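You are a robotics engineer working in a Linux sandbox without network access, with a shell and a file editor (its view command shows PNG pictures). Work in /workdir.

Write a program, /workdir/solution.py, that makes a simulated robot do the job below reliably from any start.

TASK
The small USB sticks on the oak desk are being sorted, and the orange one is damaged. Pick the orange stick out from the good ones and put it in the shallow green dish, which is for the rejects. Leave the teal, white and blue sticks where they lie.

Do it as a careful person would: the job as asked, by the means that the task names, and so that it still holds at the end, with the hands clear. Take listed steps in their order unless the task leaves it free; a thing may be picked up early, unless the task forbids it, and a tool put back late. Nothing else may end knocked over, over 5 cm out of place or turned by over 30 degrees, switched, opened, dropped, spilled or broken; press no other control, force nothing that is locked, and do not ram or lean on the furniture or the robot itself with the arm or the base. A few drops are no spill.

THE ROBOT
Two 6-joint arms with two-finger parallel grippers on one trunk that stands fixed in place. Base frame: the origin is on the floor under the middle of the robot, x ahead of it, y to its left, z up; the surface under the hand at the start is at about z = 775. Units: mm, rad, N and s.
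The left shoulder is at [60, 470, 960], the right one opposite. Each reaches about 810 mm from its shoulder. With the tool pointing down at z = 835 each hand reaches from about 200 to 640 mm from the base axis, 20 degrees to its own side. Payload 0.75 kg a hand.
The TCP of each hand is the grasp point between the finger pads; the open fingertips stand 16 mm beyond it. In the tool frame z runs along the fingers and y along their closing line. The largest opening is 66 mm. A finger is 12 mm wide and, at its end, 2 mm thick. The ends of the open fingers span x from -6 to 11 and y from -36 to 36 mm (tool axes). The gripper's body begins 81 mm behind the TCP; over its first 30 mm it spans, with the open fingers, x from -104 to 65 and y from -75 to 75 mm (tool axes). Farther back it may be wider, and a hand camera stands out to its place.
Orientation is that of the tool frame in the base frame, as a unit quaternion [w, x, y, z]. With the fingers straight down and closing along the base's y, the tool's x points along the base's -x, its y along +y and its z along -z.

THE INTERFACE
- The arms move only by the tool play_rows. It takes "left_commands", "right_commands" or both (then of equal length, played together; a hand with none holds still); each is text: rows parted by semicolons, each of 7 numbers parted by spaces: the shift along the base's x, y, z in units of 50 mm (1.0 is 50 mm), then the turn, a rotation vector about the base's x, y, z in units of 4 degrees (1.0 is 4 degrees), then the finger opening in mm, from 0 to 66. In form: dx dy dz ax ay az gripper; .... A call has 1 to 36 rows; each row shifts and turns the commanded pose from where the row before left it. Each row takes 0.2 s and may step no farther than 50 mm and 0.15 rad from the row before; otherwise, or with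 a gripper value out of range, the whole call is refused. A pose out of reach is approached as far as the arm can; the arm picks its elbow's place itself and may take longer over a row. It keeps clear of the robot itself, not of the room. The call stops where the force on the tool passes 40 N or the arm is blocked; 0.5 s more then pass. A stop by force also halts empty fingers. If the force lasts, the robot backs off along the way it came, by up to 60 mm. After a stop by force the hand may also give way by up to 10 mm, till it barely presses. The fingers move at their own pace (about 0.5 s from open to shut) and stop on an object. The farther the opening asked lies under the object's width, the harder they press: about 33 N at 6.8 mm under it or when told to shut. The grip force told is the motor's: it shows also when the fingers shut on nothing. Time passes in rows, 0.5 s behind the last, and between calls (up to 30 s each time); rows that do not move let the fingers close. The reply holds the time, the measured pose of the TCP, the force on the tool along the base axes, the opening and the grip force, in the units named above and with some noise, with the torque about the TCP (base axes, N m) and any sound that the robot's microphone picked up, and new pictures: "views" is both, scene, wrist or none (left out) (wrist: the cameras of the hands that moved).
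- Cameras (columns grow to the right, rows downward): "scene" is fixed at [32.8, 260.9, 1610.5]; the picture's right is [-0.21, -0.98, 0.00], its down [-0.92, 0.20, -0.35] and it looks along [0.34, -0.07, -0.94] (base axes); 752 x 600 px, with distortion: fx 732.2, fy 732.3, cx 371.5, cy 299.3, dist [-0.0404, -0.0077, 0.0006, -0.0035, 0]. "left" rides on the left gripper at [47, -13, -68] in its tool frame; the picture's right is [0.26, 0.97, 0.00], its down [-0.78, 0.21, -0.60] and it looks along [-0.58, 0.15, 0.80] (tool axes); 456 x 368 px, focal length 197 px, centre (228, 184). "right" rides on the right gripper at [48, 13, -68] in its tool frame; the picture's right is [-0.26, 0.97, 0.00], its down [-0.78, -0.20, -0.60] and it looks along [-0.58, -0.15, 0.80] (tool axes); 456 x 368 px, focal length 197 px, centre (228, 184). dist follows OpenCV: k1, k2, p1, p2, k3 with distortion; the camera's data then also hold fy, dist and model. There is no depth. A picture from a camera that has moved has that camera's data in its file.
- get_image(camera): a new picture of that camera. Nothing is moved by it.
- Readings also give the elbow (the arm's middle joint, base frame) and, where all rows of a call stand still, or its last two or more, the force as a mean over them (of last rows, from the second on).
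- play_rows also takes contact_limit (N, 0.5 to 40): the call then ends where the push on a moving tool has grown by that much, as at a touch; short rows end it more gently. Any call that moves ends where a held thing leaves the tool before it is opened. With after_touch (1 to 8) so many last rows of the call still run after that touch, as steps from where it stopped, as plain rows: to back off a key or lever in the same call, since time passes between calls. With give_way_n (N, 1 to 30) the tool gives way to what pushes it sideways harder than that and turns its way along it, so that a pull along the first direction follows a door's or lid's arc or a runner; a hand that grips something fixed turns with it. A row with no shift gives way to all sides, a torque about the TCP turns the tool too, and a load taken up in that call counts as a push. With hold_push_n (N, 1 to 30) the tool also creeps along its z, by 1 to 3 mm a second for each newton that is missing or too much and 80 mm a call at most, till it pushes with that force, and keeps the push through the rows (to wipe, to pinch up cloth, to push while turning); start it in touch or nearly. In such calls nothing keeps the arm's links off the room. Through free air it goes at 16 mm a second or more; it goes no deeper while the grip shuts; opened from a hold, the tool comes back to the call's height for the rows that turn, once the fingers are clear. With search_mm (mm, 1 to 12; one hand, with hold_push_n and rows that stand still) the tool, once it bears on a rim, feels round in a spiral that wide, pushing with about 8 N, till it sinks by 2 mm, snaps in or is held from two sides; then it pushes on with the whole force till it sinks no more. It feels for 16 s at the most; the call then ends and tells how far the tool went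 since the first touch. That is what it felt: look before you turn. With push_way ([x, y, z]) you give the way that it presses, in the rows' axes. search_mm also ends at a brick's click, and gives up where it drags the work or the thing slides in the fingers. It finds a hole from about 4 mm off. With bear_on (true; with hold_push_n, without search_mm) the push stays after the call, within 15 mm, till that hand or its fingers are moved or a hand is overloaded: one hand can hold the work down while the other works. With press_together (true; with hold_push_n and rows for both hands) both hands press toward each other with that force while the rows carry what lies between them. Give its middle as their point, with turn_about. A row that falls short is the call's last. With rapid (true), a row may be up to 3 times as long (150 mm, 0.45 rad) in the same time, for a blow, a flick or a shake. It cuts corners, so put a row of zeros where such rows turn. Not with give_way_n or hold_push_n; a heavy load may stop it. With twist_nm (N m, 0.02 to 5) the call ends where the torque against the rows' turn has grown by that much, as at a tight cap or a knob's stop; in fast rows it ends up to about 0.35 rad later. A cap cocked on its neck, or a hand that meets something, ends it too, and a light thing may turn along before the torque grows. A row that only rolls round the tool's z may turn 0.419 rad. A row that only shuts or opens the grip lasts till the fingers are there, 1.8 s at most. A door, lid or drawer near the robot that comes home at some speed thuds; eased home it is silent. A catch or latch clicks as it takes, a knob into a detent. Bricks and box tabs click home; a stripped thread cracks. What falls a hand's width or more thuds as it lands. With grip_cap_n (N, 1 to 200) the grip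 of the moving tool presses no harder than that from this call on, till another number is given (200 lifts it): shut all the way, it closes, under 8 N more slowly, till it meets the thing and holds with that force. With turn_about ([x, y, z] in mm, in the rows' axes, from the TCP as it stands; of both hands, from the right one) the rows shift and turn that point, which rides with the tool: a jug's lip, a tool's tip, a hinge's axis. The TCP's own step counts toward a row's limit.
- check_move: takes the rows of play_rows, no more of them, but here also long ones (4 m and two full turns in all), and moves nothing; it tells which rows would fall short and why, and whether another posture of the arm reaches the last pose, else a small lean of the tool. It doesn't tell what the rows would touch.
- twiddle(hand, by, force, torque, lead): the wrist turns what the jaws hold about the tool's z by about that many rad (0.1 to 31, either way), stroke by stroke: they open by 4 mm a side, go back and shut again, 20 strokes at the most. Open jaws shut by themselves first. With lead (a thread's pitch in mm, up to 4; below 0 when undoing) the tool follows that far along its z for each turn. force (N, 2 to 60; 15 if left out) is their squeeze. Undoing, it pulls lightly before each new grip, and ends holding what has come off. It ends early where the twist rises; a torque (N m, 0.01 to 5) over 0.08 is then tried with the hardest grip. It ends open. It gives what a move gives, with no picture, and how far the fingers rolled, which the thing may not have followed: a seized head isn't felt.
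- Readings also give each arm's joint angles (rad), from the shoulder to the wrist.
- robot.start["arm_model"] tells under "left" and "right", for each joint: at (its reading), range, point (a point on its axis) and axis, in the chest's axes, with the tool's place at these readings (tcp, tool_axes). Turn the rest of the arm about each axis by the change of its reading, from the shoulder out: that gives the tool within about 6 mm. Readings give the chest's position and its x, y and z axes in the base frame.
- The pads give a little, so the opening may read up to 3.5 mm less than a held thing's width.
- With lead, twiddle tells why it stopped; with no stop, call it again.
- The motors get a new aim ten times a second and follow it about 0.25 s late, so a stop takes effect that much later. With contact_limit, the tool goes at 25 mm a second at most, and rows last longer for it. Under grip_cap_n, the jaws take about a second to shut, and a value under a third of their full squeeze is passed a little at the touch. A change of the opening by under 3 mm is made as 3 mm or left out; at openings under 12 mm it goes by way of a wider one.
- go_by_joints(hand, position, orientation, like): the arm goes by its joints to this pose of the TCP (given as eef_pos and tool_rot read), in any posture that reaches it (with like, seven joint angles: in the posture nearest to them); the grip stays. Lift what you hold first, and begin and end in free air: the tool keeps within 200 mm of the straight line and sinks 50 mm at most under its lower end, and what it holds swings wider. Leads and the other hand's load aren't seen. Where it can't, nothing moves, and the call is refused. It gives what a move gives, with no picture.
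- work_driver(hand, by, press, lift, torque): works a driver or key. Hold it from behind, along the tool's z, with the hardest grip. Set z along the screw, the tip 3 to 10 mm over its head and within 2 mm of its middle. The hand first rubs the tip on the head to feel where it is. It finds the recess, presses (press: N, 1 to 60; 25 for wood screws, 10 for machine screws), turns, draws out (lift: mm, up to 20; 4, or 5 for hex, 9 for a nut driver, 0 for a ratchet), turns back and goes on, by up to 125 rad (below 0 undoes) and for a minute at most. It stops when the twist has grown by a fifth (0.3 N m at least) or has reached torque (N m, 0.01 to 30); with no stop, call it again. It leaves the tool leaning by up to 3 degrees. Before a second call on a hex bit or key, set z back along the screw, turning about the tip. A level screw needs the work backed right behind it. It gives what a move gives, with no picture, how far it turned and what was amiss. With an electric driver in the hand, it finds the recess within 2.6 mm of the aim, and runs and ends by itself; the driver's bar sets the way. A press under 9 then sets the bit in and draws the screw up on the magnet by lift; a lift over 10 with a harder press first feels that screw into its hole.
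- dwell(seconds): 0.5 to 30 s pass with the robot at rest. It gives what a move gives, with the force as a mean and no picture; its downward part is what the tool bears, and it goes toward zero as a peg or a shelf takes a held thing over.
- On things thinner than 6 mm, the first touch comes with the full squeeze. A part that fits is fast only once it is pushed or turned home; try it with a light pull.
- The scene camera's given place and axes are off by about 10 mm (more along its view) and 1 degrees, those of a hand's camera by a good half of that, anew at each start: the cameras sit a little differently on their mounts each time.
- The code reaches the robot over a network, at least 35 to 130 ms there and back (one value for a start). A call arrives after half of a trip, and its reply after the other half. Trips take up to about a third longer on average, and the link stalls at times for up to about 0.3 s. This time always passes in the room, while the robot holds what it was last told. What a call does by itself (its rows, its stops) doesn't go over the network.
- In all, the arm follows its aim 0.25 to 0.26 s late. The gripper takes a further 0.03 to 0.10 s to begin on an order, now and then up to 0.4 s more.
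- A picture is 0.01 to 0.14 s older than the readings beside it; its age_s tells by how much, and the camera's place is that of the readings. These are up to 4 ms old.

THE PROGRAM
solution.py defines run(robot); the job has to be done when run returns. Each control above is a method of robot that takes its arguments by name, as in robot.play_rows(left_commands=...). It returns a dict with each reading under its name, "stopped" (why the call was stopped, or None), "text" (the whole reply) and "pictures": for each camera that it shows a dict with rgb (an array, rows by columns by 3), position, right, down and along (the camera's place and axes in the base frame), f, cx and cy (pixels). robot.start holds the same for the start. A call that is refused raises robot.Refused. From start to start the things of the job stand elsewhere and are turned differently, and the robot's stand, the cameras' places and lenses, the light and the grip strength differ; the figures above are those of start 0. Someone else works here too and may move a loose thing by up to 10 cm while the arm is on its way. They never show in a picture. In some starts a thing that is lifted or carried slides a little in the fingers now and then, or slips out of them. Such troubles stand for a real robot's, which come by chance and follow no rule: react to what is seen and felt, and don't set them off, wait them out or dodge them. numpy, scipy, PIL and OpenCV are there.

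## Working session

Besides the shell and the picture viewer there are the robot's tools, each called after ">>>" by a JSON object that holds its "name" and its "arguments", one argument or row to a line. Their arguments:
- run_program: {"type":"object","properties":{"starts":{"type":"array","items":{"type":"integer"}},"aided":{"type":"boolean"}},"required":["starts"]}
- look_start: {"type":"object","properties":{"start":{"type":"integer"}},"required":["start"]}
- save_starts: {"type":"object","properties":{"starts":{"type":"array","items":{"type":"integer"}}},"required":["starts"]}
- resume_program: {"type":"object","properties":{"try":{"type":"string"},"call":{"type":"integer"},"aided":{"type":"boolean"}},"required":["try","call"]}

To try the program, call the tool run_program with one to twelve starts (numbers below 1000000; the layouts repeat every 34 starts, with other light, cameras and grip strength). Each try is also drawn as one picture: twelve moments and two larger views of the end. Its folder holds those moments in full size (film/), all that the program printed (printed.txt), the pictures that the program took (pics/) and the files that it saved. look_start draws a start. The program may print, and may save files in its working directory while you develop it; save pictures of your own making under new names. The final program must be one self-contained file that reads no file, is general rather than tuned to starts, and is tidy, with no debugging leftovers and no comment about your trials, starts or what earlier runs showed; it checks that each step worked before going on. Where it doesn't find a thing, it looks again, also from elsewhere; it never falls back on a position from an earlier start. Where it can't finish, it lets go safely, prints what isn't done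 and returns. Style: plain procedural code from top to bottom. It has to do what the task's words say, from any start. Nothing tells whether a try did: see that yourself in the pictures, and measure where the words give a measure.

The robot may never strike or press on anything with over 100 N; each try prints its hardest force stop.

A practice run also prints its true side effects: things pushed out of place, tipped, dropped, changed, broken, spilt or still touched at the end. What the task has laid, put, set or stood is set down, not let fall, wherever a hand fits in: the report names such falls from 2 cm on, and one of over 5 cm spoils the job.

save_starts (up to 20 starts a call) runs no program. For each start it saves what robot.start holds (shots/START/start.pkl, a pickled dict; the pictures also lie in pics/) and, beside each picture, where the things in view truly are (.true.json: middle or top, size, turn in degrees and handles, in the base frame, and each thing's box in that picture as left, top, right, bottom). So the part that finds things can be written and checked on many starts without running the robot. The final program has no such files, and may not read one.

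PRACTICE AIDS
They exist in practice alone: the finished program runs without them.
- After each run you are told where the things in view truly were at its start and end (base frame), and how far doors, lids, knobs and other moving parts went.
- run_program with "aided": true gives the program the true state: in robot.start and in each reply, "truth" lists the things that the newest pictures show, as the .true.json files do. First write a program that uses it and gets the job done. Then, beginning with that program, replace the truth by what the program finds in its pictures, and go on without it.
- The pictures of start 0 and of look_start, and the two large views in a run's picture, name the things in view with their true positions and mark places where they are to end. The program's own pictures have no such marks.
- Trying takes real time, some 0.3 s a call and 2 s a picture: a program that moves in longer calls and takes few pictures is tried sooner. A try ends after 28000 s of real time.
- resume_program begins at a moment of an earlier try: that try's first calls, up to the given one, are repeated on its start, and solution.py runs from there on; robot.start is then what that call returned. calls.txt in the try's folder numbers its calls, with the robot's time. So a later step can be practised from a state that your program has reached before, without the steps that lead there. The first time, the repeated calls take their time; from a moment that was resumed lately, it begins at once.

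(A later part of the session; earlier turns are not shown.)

```bash
cd /workdir && wc main.py && cat -n main.py | sed -n 1,420p
```

```text
  706  4241 32288 main.py
     1	"""Put the orange USB stick into the green dish.
     2	
     3	The scene camera gives rough places. A hand camera, calibrated on its own
     4	fingertips, guides the fingers the rest of the way; heights are found by touch.
     5	
     6	A pose is [x, y, height, heading, tilt, lean]: the point between the fingertips
     7	with its height over the desk, the way the hand faces, and how far the fingers
     8	slant forward and sideways. Units are mm, rad and N.
     9	"""
    10	import itertools
    11	
    12	import cv2
    13	import numpy as np
    14	from scipy.spatial.transform import Rotation
    15	
    16	DESK_Z = 775.0
    17	BODY_LENGTH, BODY_WIDTH, PLUG_LENGTH = 40.0, 18.0, 12.0
    18	DISH_HALF = np.array([85.0, 60.0])
    19	DISH_WALL, DISH_FLOOR, DISH_RIM = 6.0, 4.0, 12.0
    20	LANDING_HALF = np.array([22.0, 8.0])      # part of the dish that may be aimed at
    21	WORK_MIDDLE, WORK_HALF = (450.0, 170.0), 500.0
    22	ORANGE_HUE, GREEN_HUE, TEAL_HUE = 20, 70, 158    # where each colour begins, in degrees; wood lies below
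    23	
    24	SIDE = {"left": 1, "right": -1}
    25	OTHER = {"left": "right", "right": "left"}
    26	SHOULDER = {"left": np.array([60.0, 470.0, 960.0]), "right": np.array([60.0, -470.0, 960.0])}
    27	FINGERS_DOWN = Rotation.from_euler("y", np.pi)
    28	TIP_Z, TIP_CORNER_X = 16.0, 7.0           # fingertip and its corner nearest the camera, tool frame
    29	WRIST_TO_TIP = 216.0
    30	EASY_REACH, FULL_REACH = 555.0, 590.0     # shoulder to wrist
    31	MAX_LAG = np.array([20.0, 20.0, 35.0])    # by which the hand may trail its command
    32	LIFT_DRIFT = 7.0                          # joint friction draws a rising hand toward its shoulder
    33	SAG_PER_REACH = 0.04                      # and lets a hand sink that is being drawn in
    34	MAX_PICK_TILT, MAX_PLACE_TILT = np.radians(33), np.radians(41)
    35	
    36	WIDE_OPEN = 66.0
    37	HOVER, CARRY, LOOKOUT = 110.0, 32.0, 220.0
    38	APPROACH = (HOVER, 60.0, 28.0, 14.0)
    39	PARK = (270.0, 520.0)                     # places for the left hand; mirrored for the right
    40	LOOKOUTS = ((330.0, 440.0), (420.0, 320.0), (320.0, 190.0), (410.0, 70.0))
    41	CLEARLY_SEEN = 0.55                       # score that only a real stick reaches
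    42	OUT_OF_REACH = 1000.0                     # cost of a pose that the arm cannot take
    43	ATTEMPTS = 10
    44	
    45	
    46	# ---------------------------------------------------------------- geometry
    47	
    48	def direction(angle):
    49	    return np.array([np.cos(angle), np.sin(angle)])
    50	
    51	
    52	def axes(heading):
    53	    """Matrix whose rows are the directions along and across a heading."""
    54	    return np.array([direction(heading), direction(heading + np.pi / 2)])
    55	
    56	
    57	def bearing(hand, xy):
    58	    """Heading from the hand's shoulder to a place."""
    59	    return np.arctan2(xy[1] - SHOULDER[hand][1], xy[0] - SHOULDER[hand][0])
    60	
    61	
    62	def axis_turn(angle):
    63	    """The angle between two lines, which look the same after half a turn."""
    64	    return (angle + np.pi / 2) % np.pi - np.pi / 2
    65	
    66	
    67	def tool_rotation(pose):
    68	    return Rotation.from_euler("ZYX", pose[..., 3:] * [1, -1, 1]) * FINGERS_DOWN
    69	
    70	
    71	def behind_tips(pose, distance):
    72	    """Base-frame point that far up the tool's axis from the fingertips."""
    73	    point = pose[..., :3] - distance * tool_rotation(pose).apply([0.0, 0.0, 1.0])
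    74	    point[..., 2] += DESK_Z + TIP_CORNER_X * np.abs(np.sin(pose[..., 4]))
    75	    return point
    76	
    77	
    78	def stretch(hand, pose):
    79	    """Distance from the shoulder to the wrist in a pose."""
    80	    return np.linalg.norm(behind_tips(pose, WRIST_TO_TIP) - SHOULDER[hand], axis=-1)
    81	
    82	
    83	def within_reach(hand, pose):
    84	    """The pose, drawn toward the shoulder as far as the arm needs."""
    85	    wrist = behind_tips(pose, WRIST_TO_TIP) - SHOULDER[hand]
    86	    limit = FULL_REACH - 0.2 * np.clip(pose[2] - CARRY, 0, HOVER)
    87	    excess = 1 - np.sqrt(limit ** 2 - wrist[2] ** 2) / np.linalg.norm(wrist[:2])
    88	    return np.array([*(pose[:2] - max(excess, 0) * wrist[:2]), *pose[2:]])
    89	
    90	
    91	# ------------------------------------------------------------------ vision
    92	
    93	def sample(picture, points):
    94	    """Colours (0 to 1) that a picture shows at a grid of base-frame points."""
    95	    ray = points - picture["position"]
    96	    depth = np.maximum(ray @ picture["along"], 1e-3)
    97	    x, y = (np.clip(ray @ picture[axis] / depth, -1.5, 1.5) for axis in ("right", "down"))
    98	    k1, k2, p1, p2, k3 = picture.get("dist", np.zeros(5))
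    99	    r2 = x * x + y * y
   100	    gain = 1 + r2 * (k1 + r2 * (k2 + r2 * k3))
   101	    u = picture["cx"] + picture["f"] * (x * gain + 2 * p1 * x * y + p2 * (r2 + 2 * x * x))
   102	    v = picture["cy"] + picture.get("fy", picture["f"]) * (y * gain + 2 * p2 * x * y + p1 * (r2 + 2 * y * y))
   103	    rgb = cv2.remap(picture["rgb"], u.astype(np.float32), v.astype(np.float32), cv2.INTER_LINEAR)
   104	    return cv2.GaussianBlur(rgb.astype(np.float32) / 255, (0, 0), 0.8)
   105	
   106	
   107	def plan_view(picture, middle, half, height, step=1.0):
   108	    """The picture seen from straight above (columns along x, rows along y), and its first pixel's place."""
   109	    ticks = np.arange(-half, half + step, step)
   110	    x, y = np.meshgrid(middle[0] + ticks, middle[1] + ticks)
   111	    points = np.dstack([x, y, np.full_like(x, DESK_Z + height)])
   112	    rgb = sample(picture, points)
   113	    ray = points - picture["position"]
   114	    rgb[np.hypot(ray[..., 0], ray[..., 1]) > -2.8 * ray[..., 2]] = 0    # seen too obliquely
   115	    return rgb, points[0, 0, :2]
   116	
   117	
   118	def hsv(rgb):
   119	    hue, saturation, value = cv2.split(cv2.cvtColor(rgb, cv2.COLOR_RGB2HSV))
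   120	    return (hue + 60) % 360 - 60, saturation, value
   121	
   122	
   123	def wood_and_green(rgb):
   124	    hue, saturation, value = hsv(rgb)
   125	    wood = (hue > 0) & (hue < ORANGE_HUE) & (saturation > 0.3) & (value > 0.2)
   126	    green = (hue > GREEN_HUE) & (hue < TEAL_HUE) & (saturation > 0.18) & (value > 0.15)
   127	    return wood, green
   128	
   129	
   130	def rate_blob(outline, rgb, saturation, ground):
   131	    """Middle, heading (toward the plug) and score from 0 to 1 of an orange blob as a stick's body."""
   132	    middle, (a, b), angle = cv2.minAreaRect(outline)
   133	    length, width = max(a, b) + 1, min(a, b) + 1
   134	    if not (26 < length < 64 and 7 < width < 34 and length > 1.35 * width):
   135	        return None
   136	    x, y, columns, rows = cv2.boundingRect(outline)
   137	    corner = np.array([max(x - 14, 0), max(y - 14, 0)])
   138	    box = np.s_[corner[1]:y + rows + 14, corner[0]:x + columns + 14]
   139	    outside = np.ones(ground[box].shape, np.uint8)
   140	    cv2.drawContours(outside, [outline - corner], -1, 0, -1)
   141	    away = cv2.distanceTransform(outside, cv2.DIST_L2, 3)
   142	    ring = (away > 3) & (away < 10)
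   143	    backdrop = ring & ground[box]
   144	    if backdrop.sum() < 0.35 * ring.sum():
   145	        return None
   146	    colour = np.median(rgb[box][away == 0], axis=0)
   147	    if colour[1] - colour[2] < 0.11:      # white or grey under warm light
   148	        return None
   149	    contrast = (colour[:2] / np.maximum(np.median(rgb[box][backdrop], axis=0)[:2], 0.02)).max()
   150	    headings = np.radians(angle + (90 if b > a else 0)) + np.array([0, np.pi])
   151	    ends = [np.median(cv2.getRectSubPix(saturation, (5, 5), tuple(middle + (length / 2 + 5) * direction(heading))))
   152	            for heading in headings]
   153	    has_plug = min(ends) < 0.62 * max(np.median(saturation[box][part]) for part in (backdrop, away == 0))
   154	    score = (np.exp(-((length - BODY_LENGTH - 2) / 13) ** 2 - ((width - BODY_WIDTH - 2) / 9) ** 2)
   155	             * np.clip((cv2.contourArea(outline) / (a * b) - 0.6) / 0.28, 0, 1)
   156	             * np.clip((contrast - 1.0) / 0.9, 0, 1)
   157	             * backdrop.sum() / ring.sum() * (1.0 if has_plug else 0.4))
   158	    return np.array(middle), headings[np.argmin(ends)], score
   159	
   160	
   161	def find_stick(picture, middle, half, least_score):
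   162	    """The best orange stick in a square of the desk: xy of its body, heading and score; or None."""
   163	    rgb, origin = plan_view(picture, middle, half, 5.0)
   164	    hue, saturation, value = hsv(rgb)
   165	    ground = np.logical_or(*wood_and_green(rgb))
   166	    yellowish = (hue < GREEN_HUE) & (rgb[..., 1] - rgb[..., 2] > 0.08) & (value > 0.25)
   167	    disc = cv2.getStructuringElement(cv2.MORPH_ELLIPSE, (5, 5))
   168	    best = None
   169	    for least_hue in ORANGE_HUE + np.array([0, 2, 6, 12]):    # strong light turns desk and stick yellower
   170	        mask = cv2.morphologyEx((yellowish & (hue > least_hue)).astype(np.uint8), cv2.MORPH_OPEN, disc)
   171	        for outline in cv2.findContours(mask, cv2.RETR_EXTERNAL, cv2.CHAIN_APPROX_NONE)[0]:
   172	            blob = rate_blob(outline, rgb, saturation, ground)
   173	            if blob is not None and blob[2] > (best["score"] if best else least_score):
   174	                best = {"xy": origin + blob[0], "heading": blob[1], "score": blob[2]}
   175	    return best
   176	
   177	
   178	def find_dish(picture, middle, half):
   179	    """Fit the dish's outline over green and off wood, so that it may be partly hidden.
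   180	
   181	    Of the fits that are about equally good, the one nearest to middle is taken. Gives
   182	    xy, heading, the share of the dish that is seen and the doubt about xy; or None.
   183	    """
   184	    step = 3.0
   185	    rgb, origin = plan_view(picture, middle, half, 8.0, step)
   186	    wood, green = wood_and_green(rgb)
   187	    evidence = green.astype(np.float32) - wood
   188	    ticks = step * np.arange(-35, 36)
   189	    grid = np.dstack(np.meshgrid(ticks, ticks))
   190	    headings = np.radians(np.arange(0, 180, 4))
   191	    shapes = [(np.abs(grid @ axes(heading).T) < DISH_HALF).all(axis=2).astype(np.float32) for heading in headings]
   192	    fits = np.array([cv2.filter2D(evidence, -1, shape / shape.sum(), borderType=cv2.BORDER_CONSTANT)
   193	                     for shape in shapes])
   194	    if fits.max() < 0.15:
   195	        return None
   196	    turns, rows, columns = np.nonzero(fits > fits.max() - 0.012)
   197	    places = origin + step * np.column_stack([columns, rows])
   198	    nearest = np.argmin(np.linalg.norm(places - middle, axis=1) - 10 * fits[turns, rows, columns])
   199	    return {"xy": places[nearest], "heading": headings[turns[nearest]],
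   200	            "seen": fits.max(), "doubt": np.linalg.norm(places.std(axis=0))}
   201	
   202	
   203	def room_in_dish(dish, xy):
   204	    """How far inside the dish's wall a place is."""
   205	    return (DISH_HALF - DISH_WALL - np.abs(axes(dish["heading"]) @ (xy - dish["xy"]))).min()
   206	
   207	
   208	def lies_in_dish(stick, dish):
   209	    ends = (-BODY_LENGTH / 2, BODY_LENGTH / 2 + PLUG_LENGTH)
   210	    return all(room_in_dish(dish, stick["xy"] + end * direction(stick["heading"])) > -2 for end in ends)
   211	
   212	
   213	def lies_alike(stick, other, tolerance):
   214	    return (np.linalg.norm(stick["xy"] - other["xy"]) < tolerance
   215	            and abs(axis_turn(stick["heading"] - other["heading"])) < np.radians(12))
   216	
   217	
   218	def distance_to(mask, origin, places):
   219	    """Distance from each place to the nearest marked pixel of a plan view."""
   220	    away = cv2.distanceTransform((~mask).astype(np.uint8), cv2.DIST_L2, 3)
   221	    pixels = np.clip(np.round(np.asarray(places) - origin).astype(int), 0, len(mask) - 1)
   222	    return away[pixels[..., 1], pixels[..., 0]]
   223	
   224	
   225	def finger_places(picture, stick):
   226	    """Opening, and shift from the body's middle, that keep the fingers off the stick's neighbours."""
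   227	    rgb, origin = plan_view(picture, stick["xy"], 60, 5.0)
   228	    hue, saturation, value = hsv(rgb)
   229	    things = ((hue > GREEN_HUE) & (saturation > 0.18) & (value > 0.25)) | ((saturation < 0.18) & (value > 0.45))
   230	    frame = axes(stick["heading"])
   231	    offsets = (np.dstack(np.meshgrid(np.arange(121.0), np.arange(121.0))) + origin - stick["xy"]) @ frame.T
   232	    things &= np.abs(offsets[..., 1]) > BODY_WIDTH / 2 + 2
   233	    things = cv2.morphologyEx(things.astype(np.uint8), cv2.MORPH_OPEN, np.ones((3, 3), np.uint8)) > 0
   234	    options = []
   235	    for opening, along, across in itertools.product((42, 36, 31, 27), (0, 6, -6, 11, -11), (0, 3, -3, 6, -6)):
   236	        feet = [(along + a, across + side * (opening / 2 + 2)) for a in (-6, 0, 6) for side in (-1, 1)]
   237	        outer = distance_to(things, origin, stick["xy"] + np.array(feet) @ frame).min() - 2
   238	        inner = (opening - BODY_WIDTH) / 2 - abs(across)
   239	        merit = min(inner, max(outer, 0), 9) + 0.05 * inner - 0.2 * abs(along) - 0.1 * abs(across)
   240	        options.append((merit, opening, along, across))
   241	    _, opening, along, across = max(options)
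   242	    return opening, np.array([along, across]) @ frame
   243	
   244	
   245	def fingertip_corners(picture, position, rotation, gap):
   246	    """Where the two grey fingertips appear in their own plane (tool x, y); None for one that isn't seen."""
   247	    x, y = np.meshgrid(np.arange(-22, 30, 0.4), np.arange(-62, 62, 0.4))
   248	    plane = np.dstack([x, y, np.full_like(x, TIP_Z)])
   249	    rgb = sample(picture, plane @ rotation.as_matrix().T + position)
   250	    chroma = np.ptp(rgb, axis=2)
   251	    grey = (chroma < np.clip(0.45 * np.percentile(chroma, 60), 0.1, 0.25)) & (rgb.max(axis=2) < 0.75)
   252	    grey = cv2.morphologyEx(grey.astype(np.uint8), cv2.MORPH_OPEN, np.ones((3, 3), np.uint8))
   253	    labels = cv2.connectedComponents(grey, connectivity=4)[1]
   254	    corners = []
   255	    for side in (-1, 1):
   256	        root = labels[(x < -15) & (side * y > gap / 2 + 12) & (labels > 0)]
   257	        if root.size < 50:
   258	            corners.append(None)
   259	            continue
   260	        finger = labels == np.bincount(root).argmax()
   261	        corners.append(plane[finger][np.argmax((x - 0.8 * side * y)[finger]), :2])
   262	    return corners
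   263	
   264	
   265	# ------------------------------------------------------------------ motion
   266	
   267	def read_tool(rig, hand):
   268	    w, x, y, z = rig["reading"][hand + "_tool_rot"]
   269	    return np.array(rig["reading"][hand + "_eef_pos"], float), Rotation.from_quat([x, y, z, w])
   270	
   271	
   272	def read_pose(rig, hand):
   273	    position, rotation = read_tool(rig, hand)
   274	    pose = np.array([0, 0, 0, *((rotation * FINGERS_DOWN.inv()).as_euler("ZYX") * [1, -1, 1])])
   275	    pose[:3] = position - behind_tips(pose, TIP_Z)
   276	    return pose
   277	
   278	
   279	def read_gap(rig, hand):
   280	    return rig["reading"][hand + "_finger_gap"]
   281	
   282	
   283	def holding(rig, hand):
   284	    return rig["gap"][hand] == 0 and 5 < read_gap(rig, hand) < BODY_WIDTH + 4
   285	
   286	
   287	def command(rig, hand, aim, gap=None, pace=35.0, rest=1):
   288	    """Take the commanded pose to aim in even rows of at most pace mm. False if a call was stopped or refused."""
   289	    if gap is not None:
   290	        rig["gap"][hand] = gap
   291	    start = rig["aim"][hand]
   292	    turn = np.abs(aim[3:] - start[3:]).sum()
   293	    count = int(np.clip(np.ceil(max(np.linalg.norm(aim[:3] - start[:3]) / pace, turn / 0.12)), 1, 72))
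   294	    path = np.linspace(start, aim, count + 1)
   295	    rotations = tool_rotation(path)
   296	    shifts = np.diff(behind_tips(path, TIP_Z), axis=0) / 50
   297	    turns = np.degrees((rotations[1:] * rotations[:-1].inv()).as_rotvec()) / 4
   298	    steps = np.vstack([np.hstack([shifts, turns]), np.zeros((rest, 6))])
   299	    rows = [" ".join(f"{number:.4f}" for number in (*step, rig["gap"][hand])) for step in steps]
   300	    for first in range(0, len(rows), 36):
   301	        try:
   302	            rig["reading"] = rig["robot"].play_rows(**{hand + "_commands": ";".join(rows[first:first + 36])})
   303	        except rig["robot"].Refused as refusal:
   304	            print(f"A move was refused: {refusal}")
   305	            rig["aim"][hand] = path[min(first, count)]
   306	            return False
   307	        if rig["reading"]["stopped"]:
   308	            rig["aim"][hand] = read_pose(rig, hand)
   309	            return False
   310	    rig["aim"][hand] = aim
   311	    return True
   312	
   313	
   314	def move(rig, hand, pose, gap=None, pace=35.0, exact=False):
   315	    """Move to a pose and tell whether the hand got there.
   316	
   317	    The soft joints trail their command; exact carries the present lag over, which
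   318	    cancels it while the hand keeps going the same way.
   319	    """
   320	    pose = within_reach(hand, np.array(pose, float))
   321	    aim = pose.copy()
   322	    if exact:
   323	        aim[:3] += np.clip(rig["aim"][hand][:3] - read_pose(rig, hand)[:3], -MAX_LAG, MAX_LAG)
   324	    return command(rig, hand, aim, gap, pace) and np.linalg.norm(read_pose(rig, hand)[:3] - pose[:3]) < 35
   325	
   326	
   327	def set_opening(rig, hand, gap):
   328	    command(rig, hand, rig["aim"][hand], gap, rest=3)
   329	
   330	
   331	def rise(rig, hand, height, pace=20.0):
   332	    """Go straight up until the fingertips are near that height."""
   333	    pose = read_pose(rig, hand)
   334	    pose[:2] += LIFT_DRIFT * direction(bearing(hand, pose))
   335	    for _ in range(4):
   336	        short = height - read_pose(rig, hand)[2]
   337	        if short < 8:
   338	            return True
   339	        pose[2] = np.clip(rig["aim"][hand][2] + short, height, height + MAX_LAG[2] + 10)
   340	        move(rig, hand, pose, pace=pace)
   341	    return height - read_pose(rig, hand)[2] < 12
   342	
   343	
   344	def carry(rig, hand, xy, angles):
   345	    """Take the held stick to xy in short legs that keep it low, yet clear of what lies on the desk."""
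   346	    if not rise(rig, hand, CARRY, pace=10.0):
   347	        return False
   348	    start, end = read_pose(rig, hand), np.array([*xy, CARRY, *angles])
   349	    legs = max(np.linalg.norm(end[:2] - start[:2]) / 40, np.abs(end[3:] - start[3:]).sum() / 0.4, 1)
   350	    path = np.linspace(start, end, int(np.ceil(legs)) + 1)
   351	    path[:, 2] = CARRY
   352	    reaches = stretch(hand, path)
   353	    for pose, reach, outward in zip(path[1:], reaches[1:], np.diff(reaches)):
   354	        sag = np.clip(rig["aim"][hand][2] - read_pose(rig, hand)[2], 0, MAX_LAG[2])
   355	        pose[2] += np.interp(outward, (-3, 0, 20), (max(sag, SAG_PER_REACH * reach), sag, 0))
   356	        if not (holding(rig, hand) and move(rig, hand, pose, pace=14.0)):
   357	            return False
   358	    return holding(rig, hand)
   359	
   360	
   361	def park(rig, hand):
   362	    """Take the empty hand up and back to its own side, out of the other's way and the scene camera's view."""
   363	    pose = np.array([PARK[0], SIDE[hand] * PARK[1], LOOKOUT, 0, 0, 0])
   364	    if np.linalg.norm(read_pose(rig, hand)[:3] - pose[:3]) < 35:
   365	        return True
   366	    return rise(rig, hand, 70) and any(move(rig, hand, pose, WIDE_OPEN) for _ in range(2))
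   367	
   368	
   369	def feel_down(rig, hand, xy, floor):
   370	    """Step down over xy until the hand bears on something, then take the push off.
   371	
   372	    Friction shows in the force too, so a touch is a rise in force together with a
   373	    stall, and needs a bigger rise well above the floor. Gives the height over the floor, or None.
   374	    """
   375	    free_force = max(rig["reading"][hand + "_contact_force"][2], 4.0)
   376	    for _ in range(24):
   377	        before = read_pose(rig, hand)
   378	        aim = rig["aim"][hand].copy()
   379	        aim[:2] += np.clip(0.4 * (xy - before[:2]), -1.5, 1.5)
   380	        aim[2] -= 2.5
   381	        if not command(rig, hand, aim, rest=0):
   382	            return None
   383	        height = read_pose(rig, hand)[2]
   384	        force = rig["reading"][hand + "_contact_force"][2]
   385	        if height < floor - 12:
   386	            return None
   387	        if before[2] - height > 1.8:
   388	            free_force = max(0.5 * (free_force + force), 3.0)
   389	        elif before[2] - height < 1.0 and force > free_force + (3 if height < floor + 5 else 7):
   390	            command(rig, hand, np.array([*aim[:2], height, *aim[3:]]))
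   391	            return height - floor
   392	    return None
   393	
   394	
   395	# ----------------------------------------------------------------- looking
   396	
   397	def look(rig, camera):
   398	    """A new picture; that of a hand camera is corrected for the error of its mount."""
   399	    picture = dict(rig["robot"].get_image(camera=camera)["pictures"][camera])
   400	    if camera in rig["mount"]:
   401	        picture["position"] = picture["position"] + read_tool(rig, camera)[1].apply(rig["mount"][camera])
   402	    return picture
   403	
   404	
   405	def calibrate(rig, hand, places):
   406	    """Find the hand camera's mount error from where it shows the fingertips at two openings.
   407	
   408	    Grey things behind a fingertip spoil its outline, so sightings are gathered
   409	    over several places until a set of them agrees.
   410	    """
   411	    gaps = (WIDE_OPEN, 38.0)
   412	    known = np.array([(TIP_CORNER_X, side * (gap / 2 + 0.3)) for gap in gaps for side in (-1, 1)])
   413	    spread = known - known.mean(axis=0)
   414	    sightings = [[] for _ in known]
   415	    for xy in places:
   416	        for index, gap in enumerate(gaps):
   417	            move(rig, hand, [*xy, HOVER, 0, 0, 0], gap)
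   418	            set_opening(rig, hand, gap)
   419	            picture = look(rig, hand)
   420	            position, rotation = read_tool(rig, hand)
```

```bash
cd /workdir && cat -n main.py | sed -n 420,900p
```

```text
   420	            position, rotation = read_tool(rig, hand)
   421	            for finger, corner in enumerate(fingertip_corners(picture, position, rotation, gap)):
   422	                sightings[2 * index + finger] += [corner] if corner is not None else []
   423	        best = 1.5
   424	        for seen in map(np.array, itertools.product(*sightings)):
   425	            scale = (seen * spread).sum() / (spread ** 2).sum()
   426	            misfit = np.abs(seen - seen.mean(axis=0) - scale * spread).max()
   427	            if 0.7 < scale < 1.4 and misfit < best:
   428	                best = misfit
   429	                given = rotation.inv().apply(picture["position"] - position)
   430	                ray = np.array([*seen.mean(axis=0), TIP_Z]) - given
   431	                rig["mount"][hand] = np.array([*known.mean(axis=0), TIP_Z]) - ray / scale - given
   432	        if hand in rig["mount"]:
   433	            return True
   434	    return False
   435	
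   436	
   437	def viewpoints(rig):
   438	    """Pictures from ever more places: as things stand, with the arms aside, then with each hand touring the desk."""
   439	    yield look(rig, "scene")
   440	    if not (park(rig, "right") and park(rig, "left")):
   441	        return
   442	    yield look(rig, "scene")
   443	    for hand in SIDE:
   444	        yield look(rig, hand)
   445	        for x, y in LOOKOUTS:
   446	            move(rig, hand, [x, SIDE[hand] * y, LOOKOUT, 0, 0, 0], WIDE_OPEN)
   447	            yield look(rig, hand)
   448	            yield look(rig, "scene")
   449	        if not park(rig, hand):
   450	            return
   451	
   452	
   453	def survey(rig):
   454	    """Find the orange stick and the dish; each is None if no viewpoint shows it."""
   455	    stick = dish = None
   456	    for picture in viewpoints(rig):
   457	        new_stick = find_stick(picture, WORK_MIDDLE, WORK_HALF, stick["score"] if stick else 0.2)
   458	        new_dish = find_dish(picture, WORK_MIDDLE, WORK_HALF)
   459	        if new_stick:
   460	            stick = new_stick
   461	            stick["in_dish"] = bool(new_dish) and lies_in_dish(stick, new_dish)
   462	        if new_dish and (dish is None or new_dish["seen"] > dish["seen"]):
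   463	            dish = new_dish
   464	        if stick and stick["score"] > CLEARLY_SEEN and dish and dish["doubt"] < 12:
   465	            break
   466	    return stick, dish
   467	
   468	
   469	def look_over(rig, hand, xy):
   470	    """Find the stick near xy from the upright hand, from up to three places since glare or a finger may hide it."""
   471	    outward = bearing(hand, xy)
   472	    for back, height, heading in ((0, HOVER, 0), (40, 160, outward + 0.5), (60, LOOKOUT, outward - 0.5)):
   473	        if not rise(rig, hand, 70):
   474	            break
   475	        move(rig, hand, [*(xy - back * direction(heading)), height, heading, 0, 0], WIDE_OPEN)
   476	        stick = find_stick(look(rig, hand), xy, 180, 0.35)
   477	        if stick is not None:
   478	            return stick
   479	    return None
   480	
   481	
   482	# ---------------------------------------------------------------- planning
   483	
   484	def strain(hand, poses):
   485	    """Cost of the arm's stretch in these poses."""
   486	    reach = stretch(hand, poses)
   487	    return (np.maximum(reach - EASY_REACH, 0) / 12) ** 2 + OUT_OF_REACH * (reach > FULL_REACH)
   488	
   489	
   490	def landing_place(hand, dish):
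   491	    """The dish's middle, or a place nearer to the shoulder if that is far off."""
   492	    frame = axes(dish["heading"])
   493	    to_shoulder = frame @ (SHOULDER[hand][:2] - dish["xy"])
   494	    share = np.clip((np.linalg.norm(to_shoulder) - EASY_REACH) / 60, 0, 1)
   495	    return dish["xy"] + share * np.clip(to_shoulder, -LANDING_HALF, LANDING_HALF) @ frame
   496	
   497	
   498	def plan_place(hand, xy, grasp):
   499	    """Cost and pose for setting down at xy: facing outward, with the stick as level as the reach allows."""
   500	    tilts = np.arange(grasp[4], MAX_PLACE_TILT, np.radians(1))
   501	    poses = np.array([[*xy, CARRY, bearing(hand, xy), tilt, grasp[5]] for tilt in tilts])
   502	    costs = strain(hand, poses) + ((tilts - grasp[4]) / np.radians(6)) ** 2
   503	    return costs.min(), poses[costs.argmin()]
   504	
   505	
   506	def plan_grasp(hand, stick, dish):
   507	    """Cost and pose of the best grasp across the stick's body, slanted only as far as the reach demands."""
   508	    outward = bearing(hand, stick["xy"])
   509	    square = outward + axis_turn(stick["heading"] - outward)
   510	    tilts = np.arange(0, MAX_PICK_TILT + 0.01, np.radians(3))
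   511	    landing = landing_place(hand, dish)
   512	    placing = [min(plan_place(hand, landing, np.array([0, 0, 0, 0, tilt, 0]))[0], 100) for tilt in tilts]
   513	    flip, skew, step, lean = np.array(list(itertools.product(
   514	        (0, -np.pi, np.pi), np.radians(np.arange(-30, 31, 6)), range(len(tilts)), np.radians([0, 4, -4, 8, -8])))).T
   515	    step = step.astype(int)
   516	    heading = square + flip + skew
   517	    poses = np.column_stack([np.tile([*stick["xy"], 0], (len(step), 1)), heading, tilts[step], lean])
   518	    costs = (strain(hand, poses) + np.array(placing)[step] + (tilts[step] / np.radians(15)) ** 2
   519	             + (skew / np.radians(7)) ** 2 + (lean / np.radians(3)) ** 2 + (heading - outward / 2) ** 2 / 4
   520	             + OUT_OF_REACH * ((np.abs(heading - outward) > 2.2) | (np.abs(heading) > 2.6)))
   521	    return costs.min(), poses[costs.argmin()]
   522	
   523	
   524	# ----------------------------------------------------------------- the job
   525	
   526	def take_aim(rig, stick, dish):
   527	    """Look at the stick closely with the hand best placed for the job, changing hands if that look calls for it.
   528	
   529	    Gives the hand and the stick as it sees it; the stick is None if the hand didn't get to see it.
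   530	    """
   531	    hand = None
   532	    for _ in SIDE:
   533	        best = min(SIDE, key=lambda side: plan_grasp(side, stick, dish)[0] - 10 * (side == hand))
   534	        if best == hand:
   535	            break
   536	        hand = best
   537	        if not park(rig, OTHER[hand]):
   538	            return hand, None
   539	        places = (stick["xy"], stick["xy"] - [40, 0], (stick["xy"] + dish["xy"]) / 2, dish["xy"])
   540	        if hand not in rig["mount"] and not calibrate(rig, hand, places):
   541	            print(f"The {hand} camera did not show its fingertips clearly; going by its given place.")
   542	        stick = look_over(rig, hand, stick["xy"])
   543	        if stick is None:
   544	            break
   545	    return hand, stick
   546	
   547	
   548	def approach(rig, hand, stick, dish):
   549	    """Come down around the stick in stages, looking at each and starting over if it isn't where it was.
   550	
   551	    Glare can hide the stick from close by, so poor views are passed over once a new look from
   552	    above has confirmed its place. Gives the grasp pose with the fingertips just over it, or None.
   553	    """
   554	    stage, confirmed = 0, False
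   555	    for _ in range(24):
   556	        if stage == 0:
   557	            cost, grasp = plan_grasp(hand, stick, dish)
   558	            opening, shift = WIDE_OPEN, -0.75 * HOVER * np.tan(grasp[4]) * direction(grasp[3])
   559	        grasp[:3] = [*(stick["xy"] + shift), APPROACH[stage]]
   560	        if cost >= OUT_OF_REACH or not move(rig, hand, grasp, opening, 15.0 if stage else 35.0, exact=stage >= 2):
   561	            return None
   562	        picture = look(rig, hand)
   563	        seen = find_stick(picture, stick["xy"], 50, 0.08) or find_stick(picture, stick["xy"], 160, 0.25)
   564	        if confirmed and (seen is None or seen["score"] < CLEARLY_SEEN):
   565	            seen = stick
   566	        if seen is None or not lies_alike(seen, stick, (25, 14, 9, 7)[stage]):
   567	            seen = look_over(rig, hand, (seen or stick)["xy"])
   568	            if seen is None:
   569	                return None
   570	            stage, stick, confirmed = 0, seen, seen["score"] > CLEARLY_SEEN and lies_alike(seen, stick, 15)
   571	            continue
   572	        stick = seen
   573	        if stage == 0:
   574	            cost, grasp = plan_grasp(hand, stick, dish)
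   575	            opening, shift = finger_places(picture, stick)
   576	        grasp[:2] = stick["xy"] + shift
   577	        along, across = np.abs(axes(grasp[3]) @ (grasp[:2] - read_pose(rig, hand)[:2]))
   578	        if stage == len(APPROACH) - 1 and along < 5 and across < 2.5:
   579	            return grasp
   580	        if stage < 2 or (stage == 2 and along < 10 and across < 6):
   581	            stage += 1
   582	    return None
   583	
   584	
   585	def pick(rig, hand, stick, dish):
   586	    """Grip the stick where it lies. Gives the grasp pose, or None if the fingers don't hold it."""
   587	    grasp = approach(rig, hand, stick, dish)
   588	    if grasp is None:
   589	        return None
   590	    maybe_on_rim = room_in_dish(dish, grasp[:2]) > -50
   591	    height = feel_down(rig, hand, grasp[:2], 0.0)
   592	    if height is None or height > 10 + maybe_on_rim * DISH_RIM:
   593	        return None
   594	    seen = find_stick(look(rig, hand), grasp[:2], 60, 0.2)
   595	    if seen is not None:
   596	        along, across = np.abs(axes(grasp[3]) @ (seen["xy"] - read_pose(rig, hand)[:2]))
   597	        if along > 17 or across > rig["gap"][hand] / 2 - 5:
   598	            return None
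   599	    set_opening(rig, hand, 0.0)
   600	    return grasp if holding(rig, hand) else None
   601	
   602	
   603	def let_go(rig, hand):
   604	    """Open just enough to free the stick and draw the fingers up."""
   605	    set_opening(rig, hand, np.clip(read_gap(rig, hand) + 15, BODY_WIDTH + 14, WIDE_OPEN))
   606	    rise(rig, hand, 70, pace=12.0)
   607	
   608	
   609	def see_dish(rig, hand, dish):
   610	    """The dish as the hand camera now shows it, or else the scene camera; None if neither does."""
   611	    seen = find_dish(look(rig, hand), dish["xy"], 240)
   612	    if seen is None or seen["doubt"] > 25:
   613	        seen = find_dish(look(rig, "scene"), dish["xy"], 300) or seen
   614	    return seen
   615	
   616	
   617	def put_in_dish(rig, hand, grasp, dish):
   618	    """Carry the stick low over the desk and set it down in the dish, following the dish if it is moved."""
   619	    for tolerance in np.linspace(14, 24, 8):
   620	        cost, pose = plan_place(hand, landing_place(hand, dish), grasp)
   621	        if cost >= OUT_OF_REACH or not holding(rig, hand):
   622	            return
   623	        if not carry(rig, hand, pose[:2], pose[3:]):
   624	            continue
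   625	        seen = see_dish(rig, hand, dish)
   626	        if seen is None:
   627	            carry(rig, hand, (pose[:2] + grasp[:2]) / 2, pose[3:])
   628	            dish = see_dish(rig, hand, dish) or dish
   629	            continue
   630	        dish = seen
   631	        if np.linalg.norm(landing_place(hand, dish) - pose[:2]) > tolerance:
   632	            continue
   633	        pose[:3] = [*landing_place(hand, dish), DISH_FLOOR + 8]
   634	        if not move(rig, hand, pose, pace=8.0):
   635	            continue
   636	        height = feel_down(rig, hand, pose[:2], DISH_FLOOR)
   637	        if height is None or not holding(rig, hand):
   638	            continue
   639	        seen = see_dish(rig, hand, dish)
   640	        if seen is not None and room_in_dish(seen, read_pose(rig, hand)[:2]) > 32:
   641	            let_go(rig, hand)
   642	            return
   643	        dish = seen or dish
   644	
   645	
   646	def put_on_desk(rig, hand, grasp):
   647	    """Set the stick down on bare desk, toward the dish if there is room, so that either hand can go on from there."""
   648	    picture = look(rig, "scene")
   649	    dish = find_dish(picture, WORK_MIDDLE, WORK_HALF)
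   650	    pose = grasp.copy()
   651	    if dish is not None:
   652	        rgb, origin = plan_view(picture, grasp[:2], 500, 5.0)
   653	        hue, saturation, value = hsv(rgb)
   654	        things = ((hue > GREEN_HUE) & (saturation > 0.25) & (value > 0.3)) | ((saturation < 0.15) & (value > 0.8))
   655	        things = cv2.morphologyEx(things.astype(np.uint8), cv2.MORPH_OPEN, np.ones((7, 7), np.uint8)) > 0
   656	        for xy in np.linspace(grasp[:2], dish["xy"], 30):
   657	            cost, option = plan_place(hand, xy, grasp)
   658	            if cost < 5 and room_in_dish(dish, xy) < -75 and distance_to(things, origin, xy) > 65:
   659	                pose = option
   660	    for _ in range(3):
   661	        if not carry(rig, hand, pose[:2], pose[3:]):
   662	            pose = read_pose(rig, hand)
   663	        if not holding(rig, hand):
   664	            break
   665	        move(rig, hand, [*pose[:2], 10.0, *pose[3:]], pace=8.0)
   666	        if feel_down(rig, hand, pose[:2], 0.0) is not None:
   667	            break
   668	        pose = grasp
   669	    let_go(rig, hand)
   670	
   671	
   672	def sort_out(rig):
   673	    """Work until a fresh look shows the stick in the dish. Gives what is amiss, or None."""
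   674	    for attempt in range(ATTEMPTS + 1):
   675	        stick, dish = survey(rig)
   676	        if stick is None or dish is None:
   677	            return "the orange stick was not found" if stick is None else "the green dish was not found"
   678	        if stick["in_dish"]:
   679	            return None
   680	        if attempt == ATTEMPTS:
   681	            break
   682	        hand, stick = take_aim(rig, stick, dish)
   683	        if stick is not None and all(plan_grasp(side, stick, dish)[0] >= OUT_OF_REACH for side in SIDE):
   684	            return "the orange stick is out of reach"
   685	        grasp = None if stick is None else pick(rig, hand, stick, dish)
   686	        if grasp is None:
   687	            print("The stick was not picked up; looking again.")
   688	        else:
   689	            put_in_dish(rig, hand, grasp, dish)
   690	            if holding(rig, hand):
   691	                put_on_desk(rig, hand, grasp)
   692	        if rig["gap"][hand] == 0:
   693	            let_go(rig, hand)
   694	        park(rig, hand)
   695	    return f"{ATTEMPTS} attempts did not get it there"
   696	
   697	
   698	def run(robot):
   699	    rig = {"robot": robot, "reading": robot.start, "mount": {}}
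   700	    rig["aim"] = {hand: read_pose(rig, hand) for hand in SIDE}
   701	    rig["gap"] = {hand: WIDE_OPEN for hand in SIDE}
   702	    amiss = sort_out(rig)
   703	    if amiss is None:
   704	        print("Done: the orange stick lies in the green dish.")
   705	    else:
   706	        print(f"Not done: the orange stick is not known to be in the dish, because {amiss}.")
```

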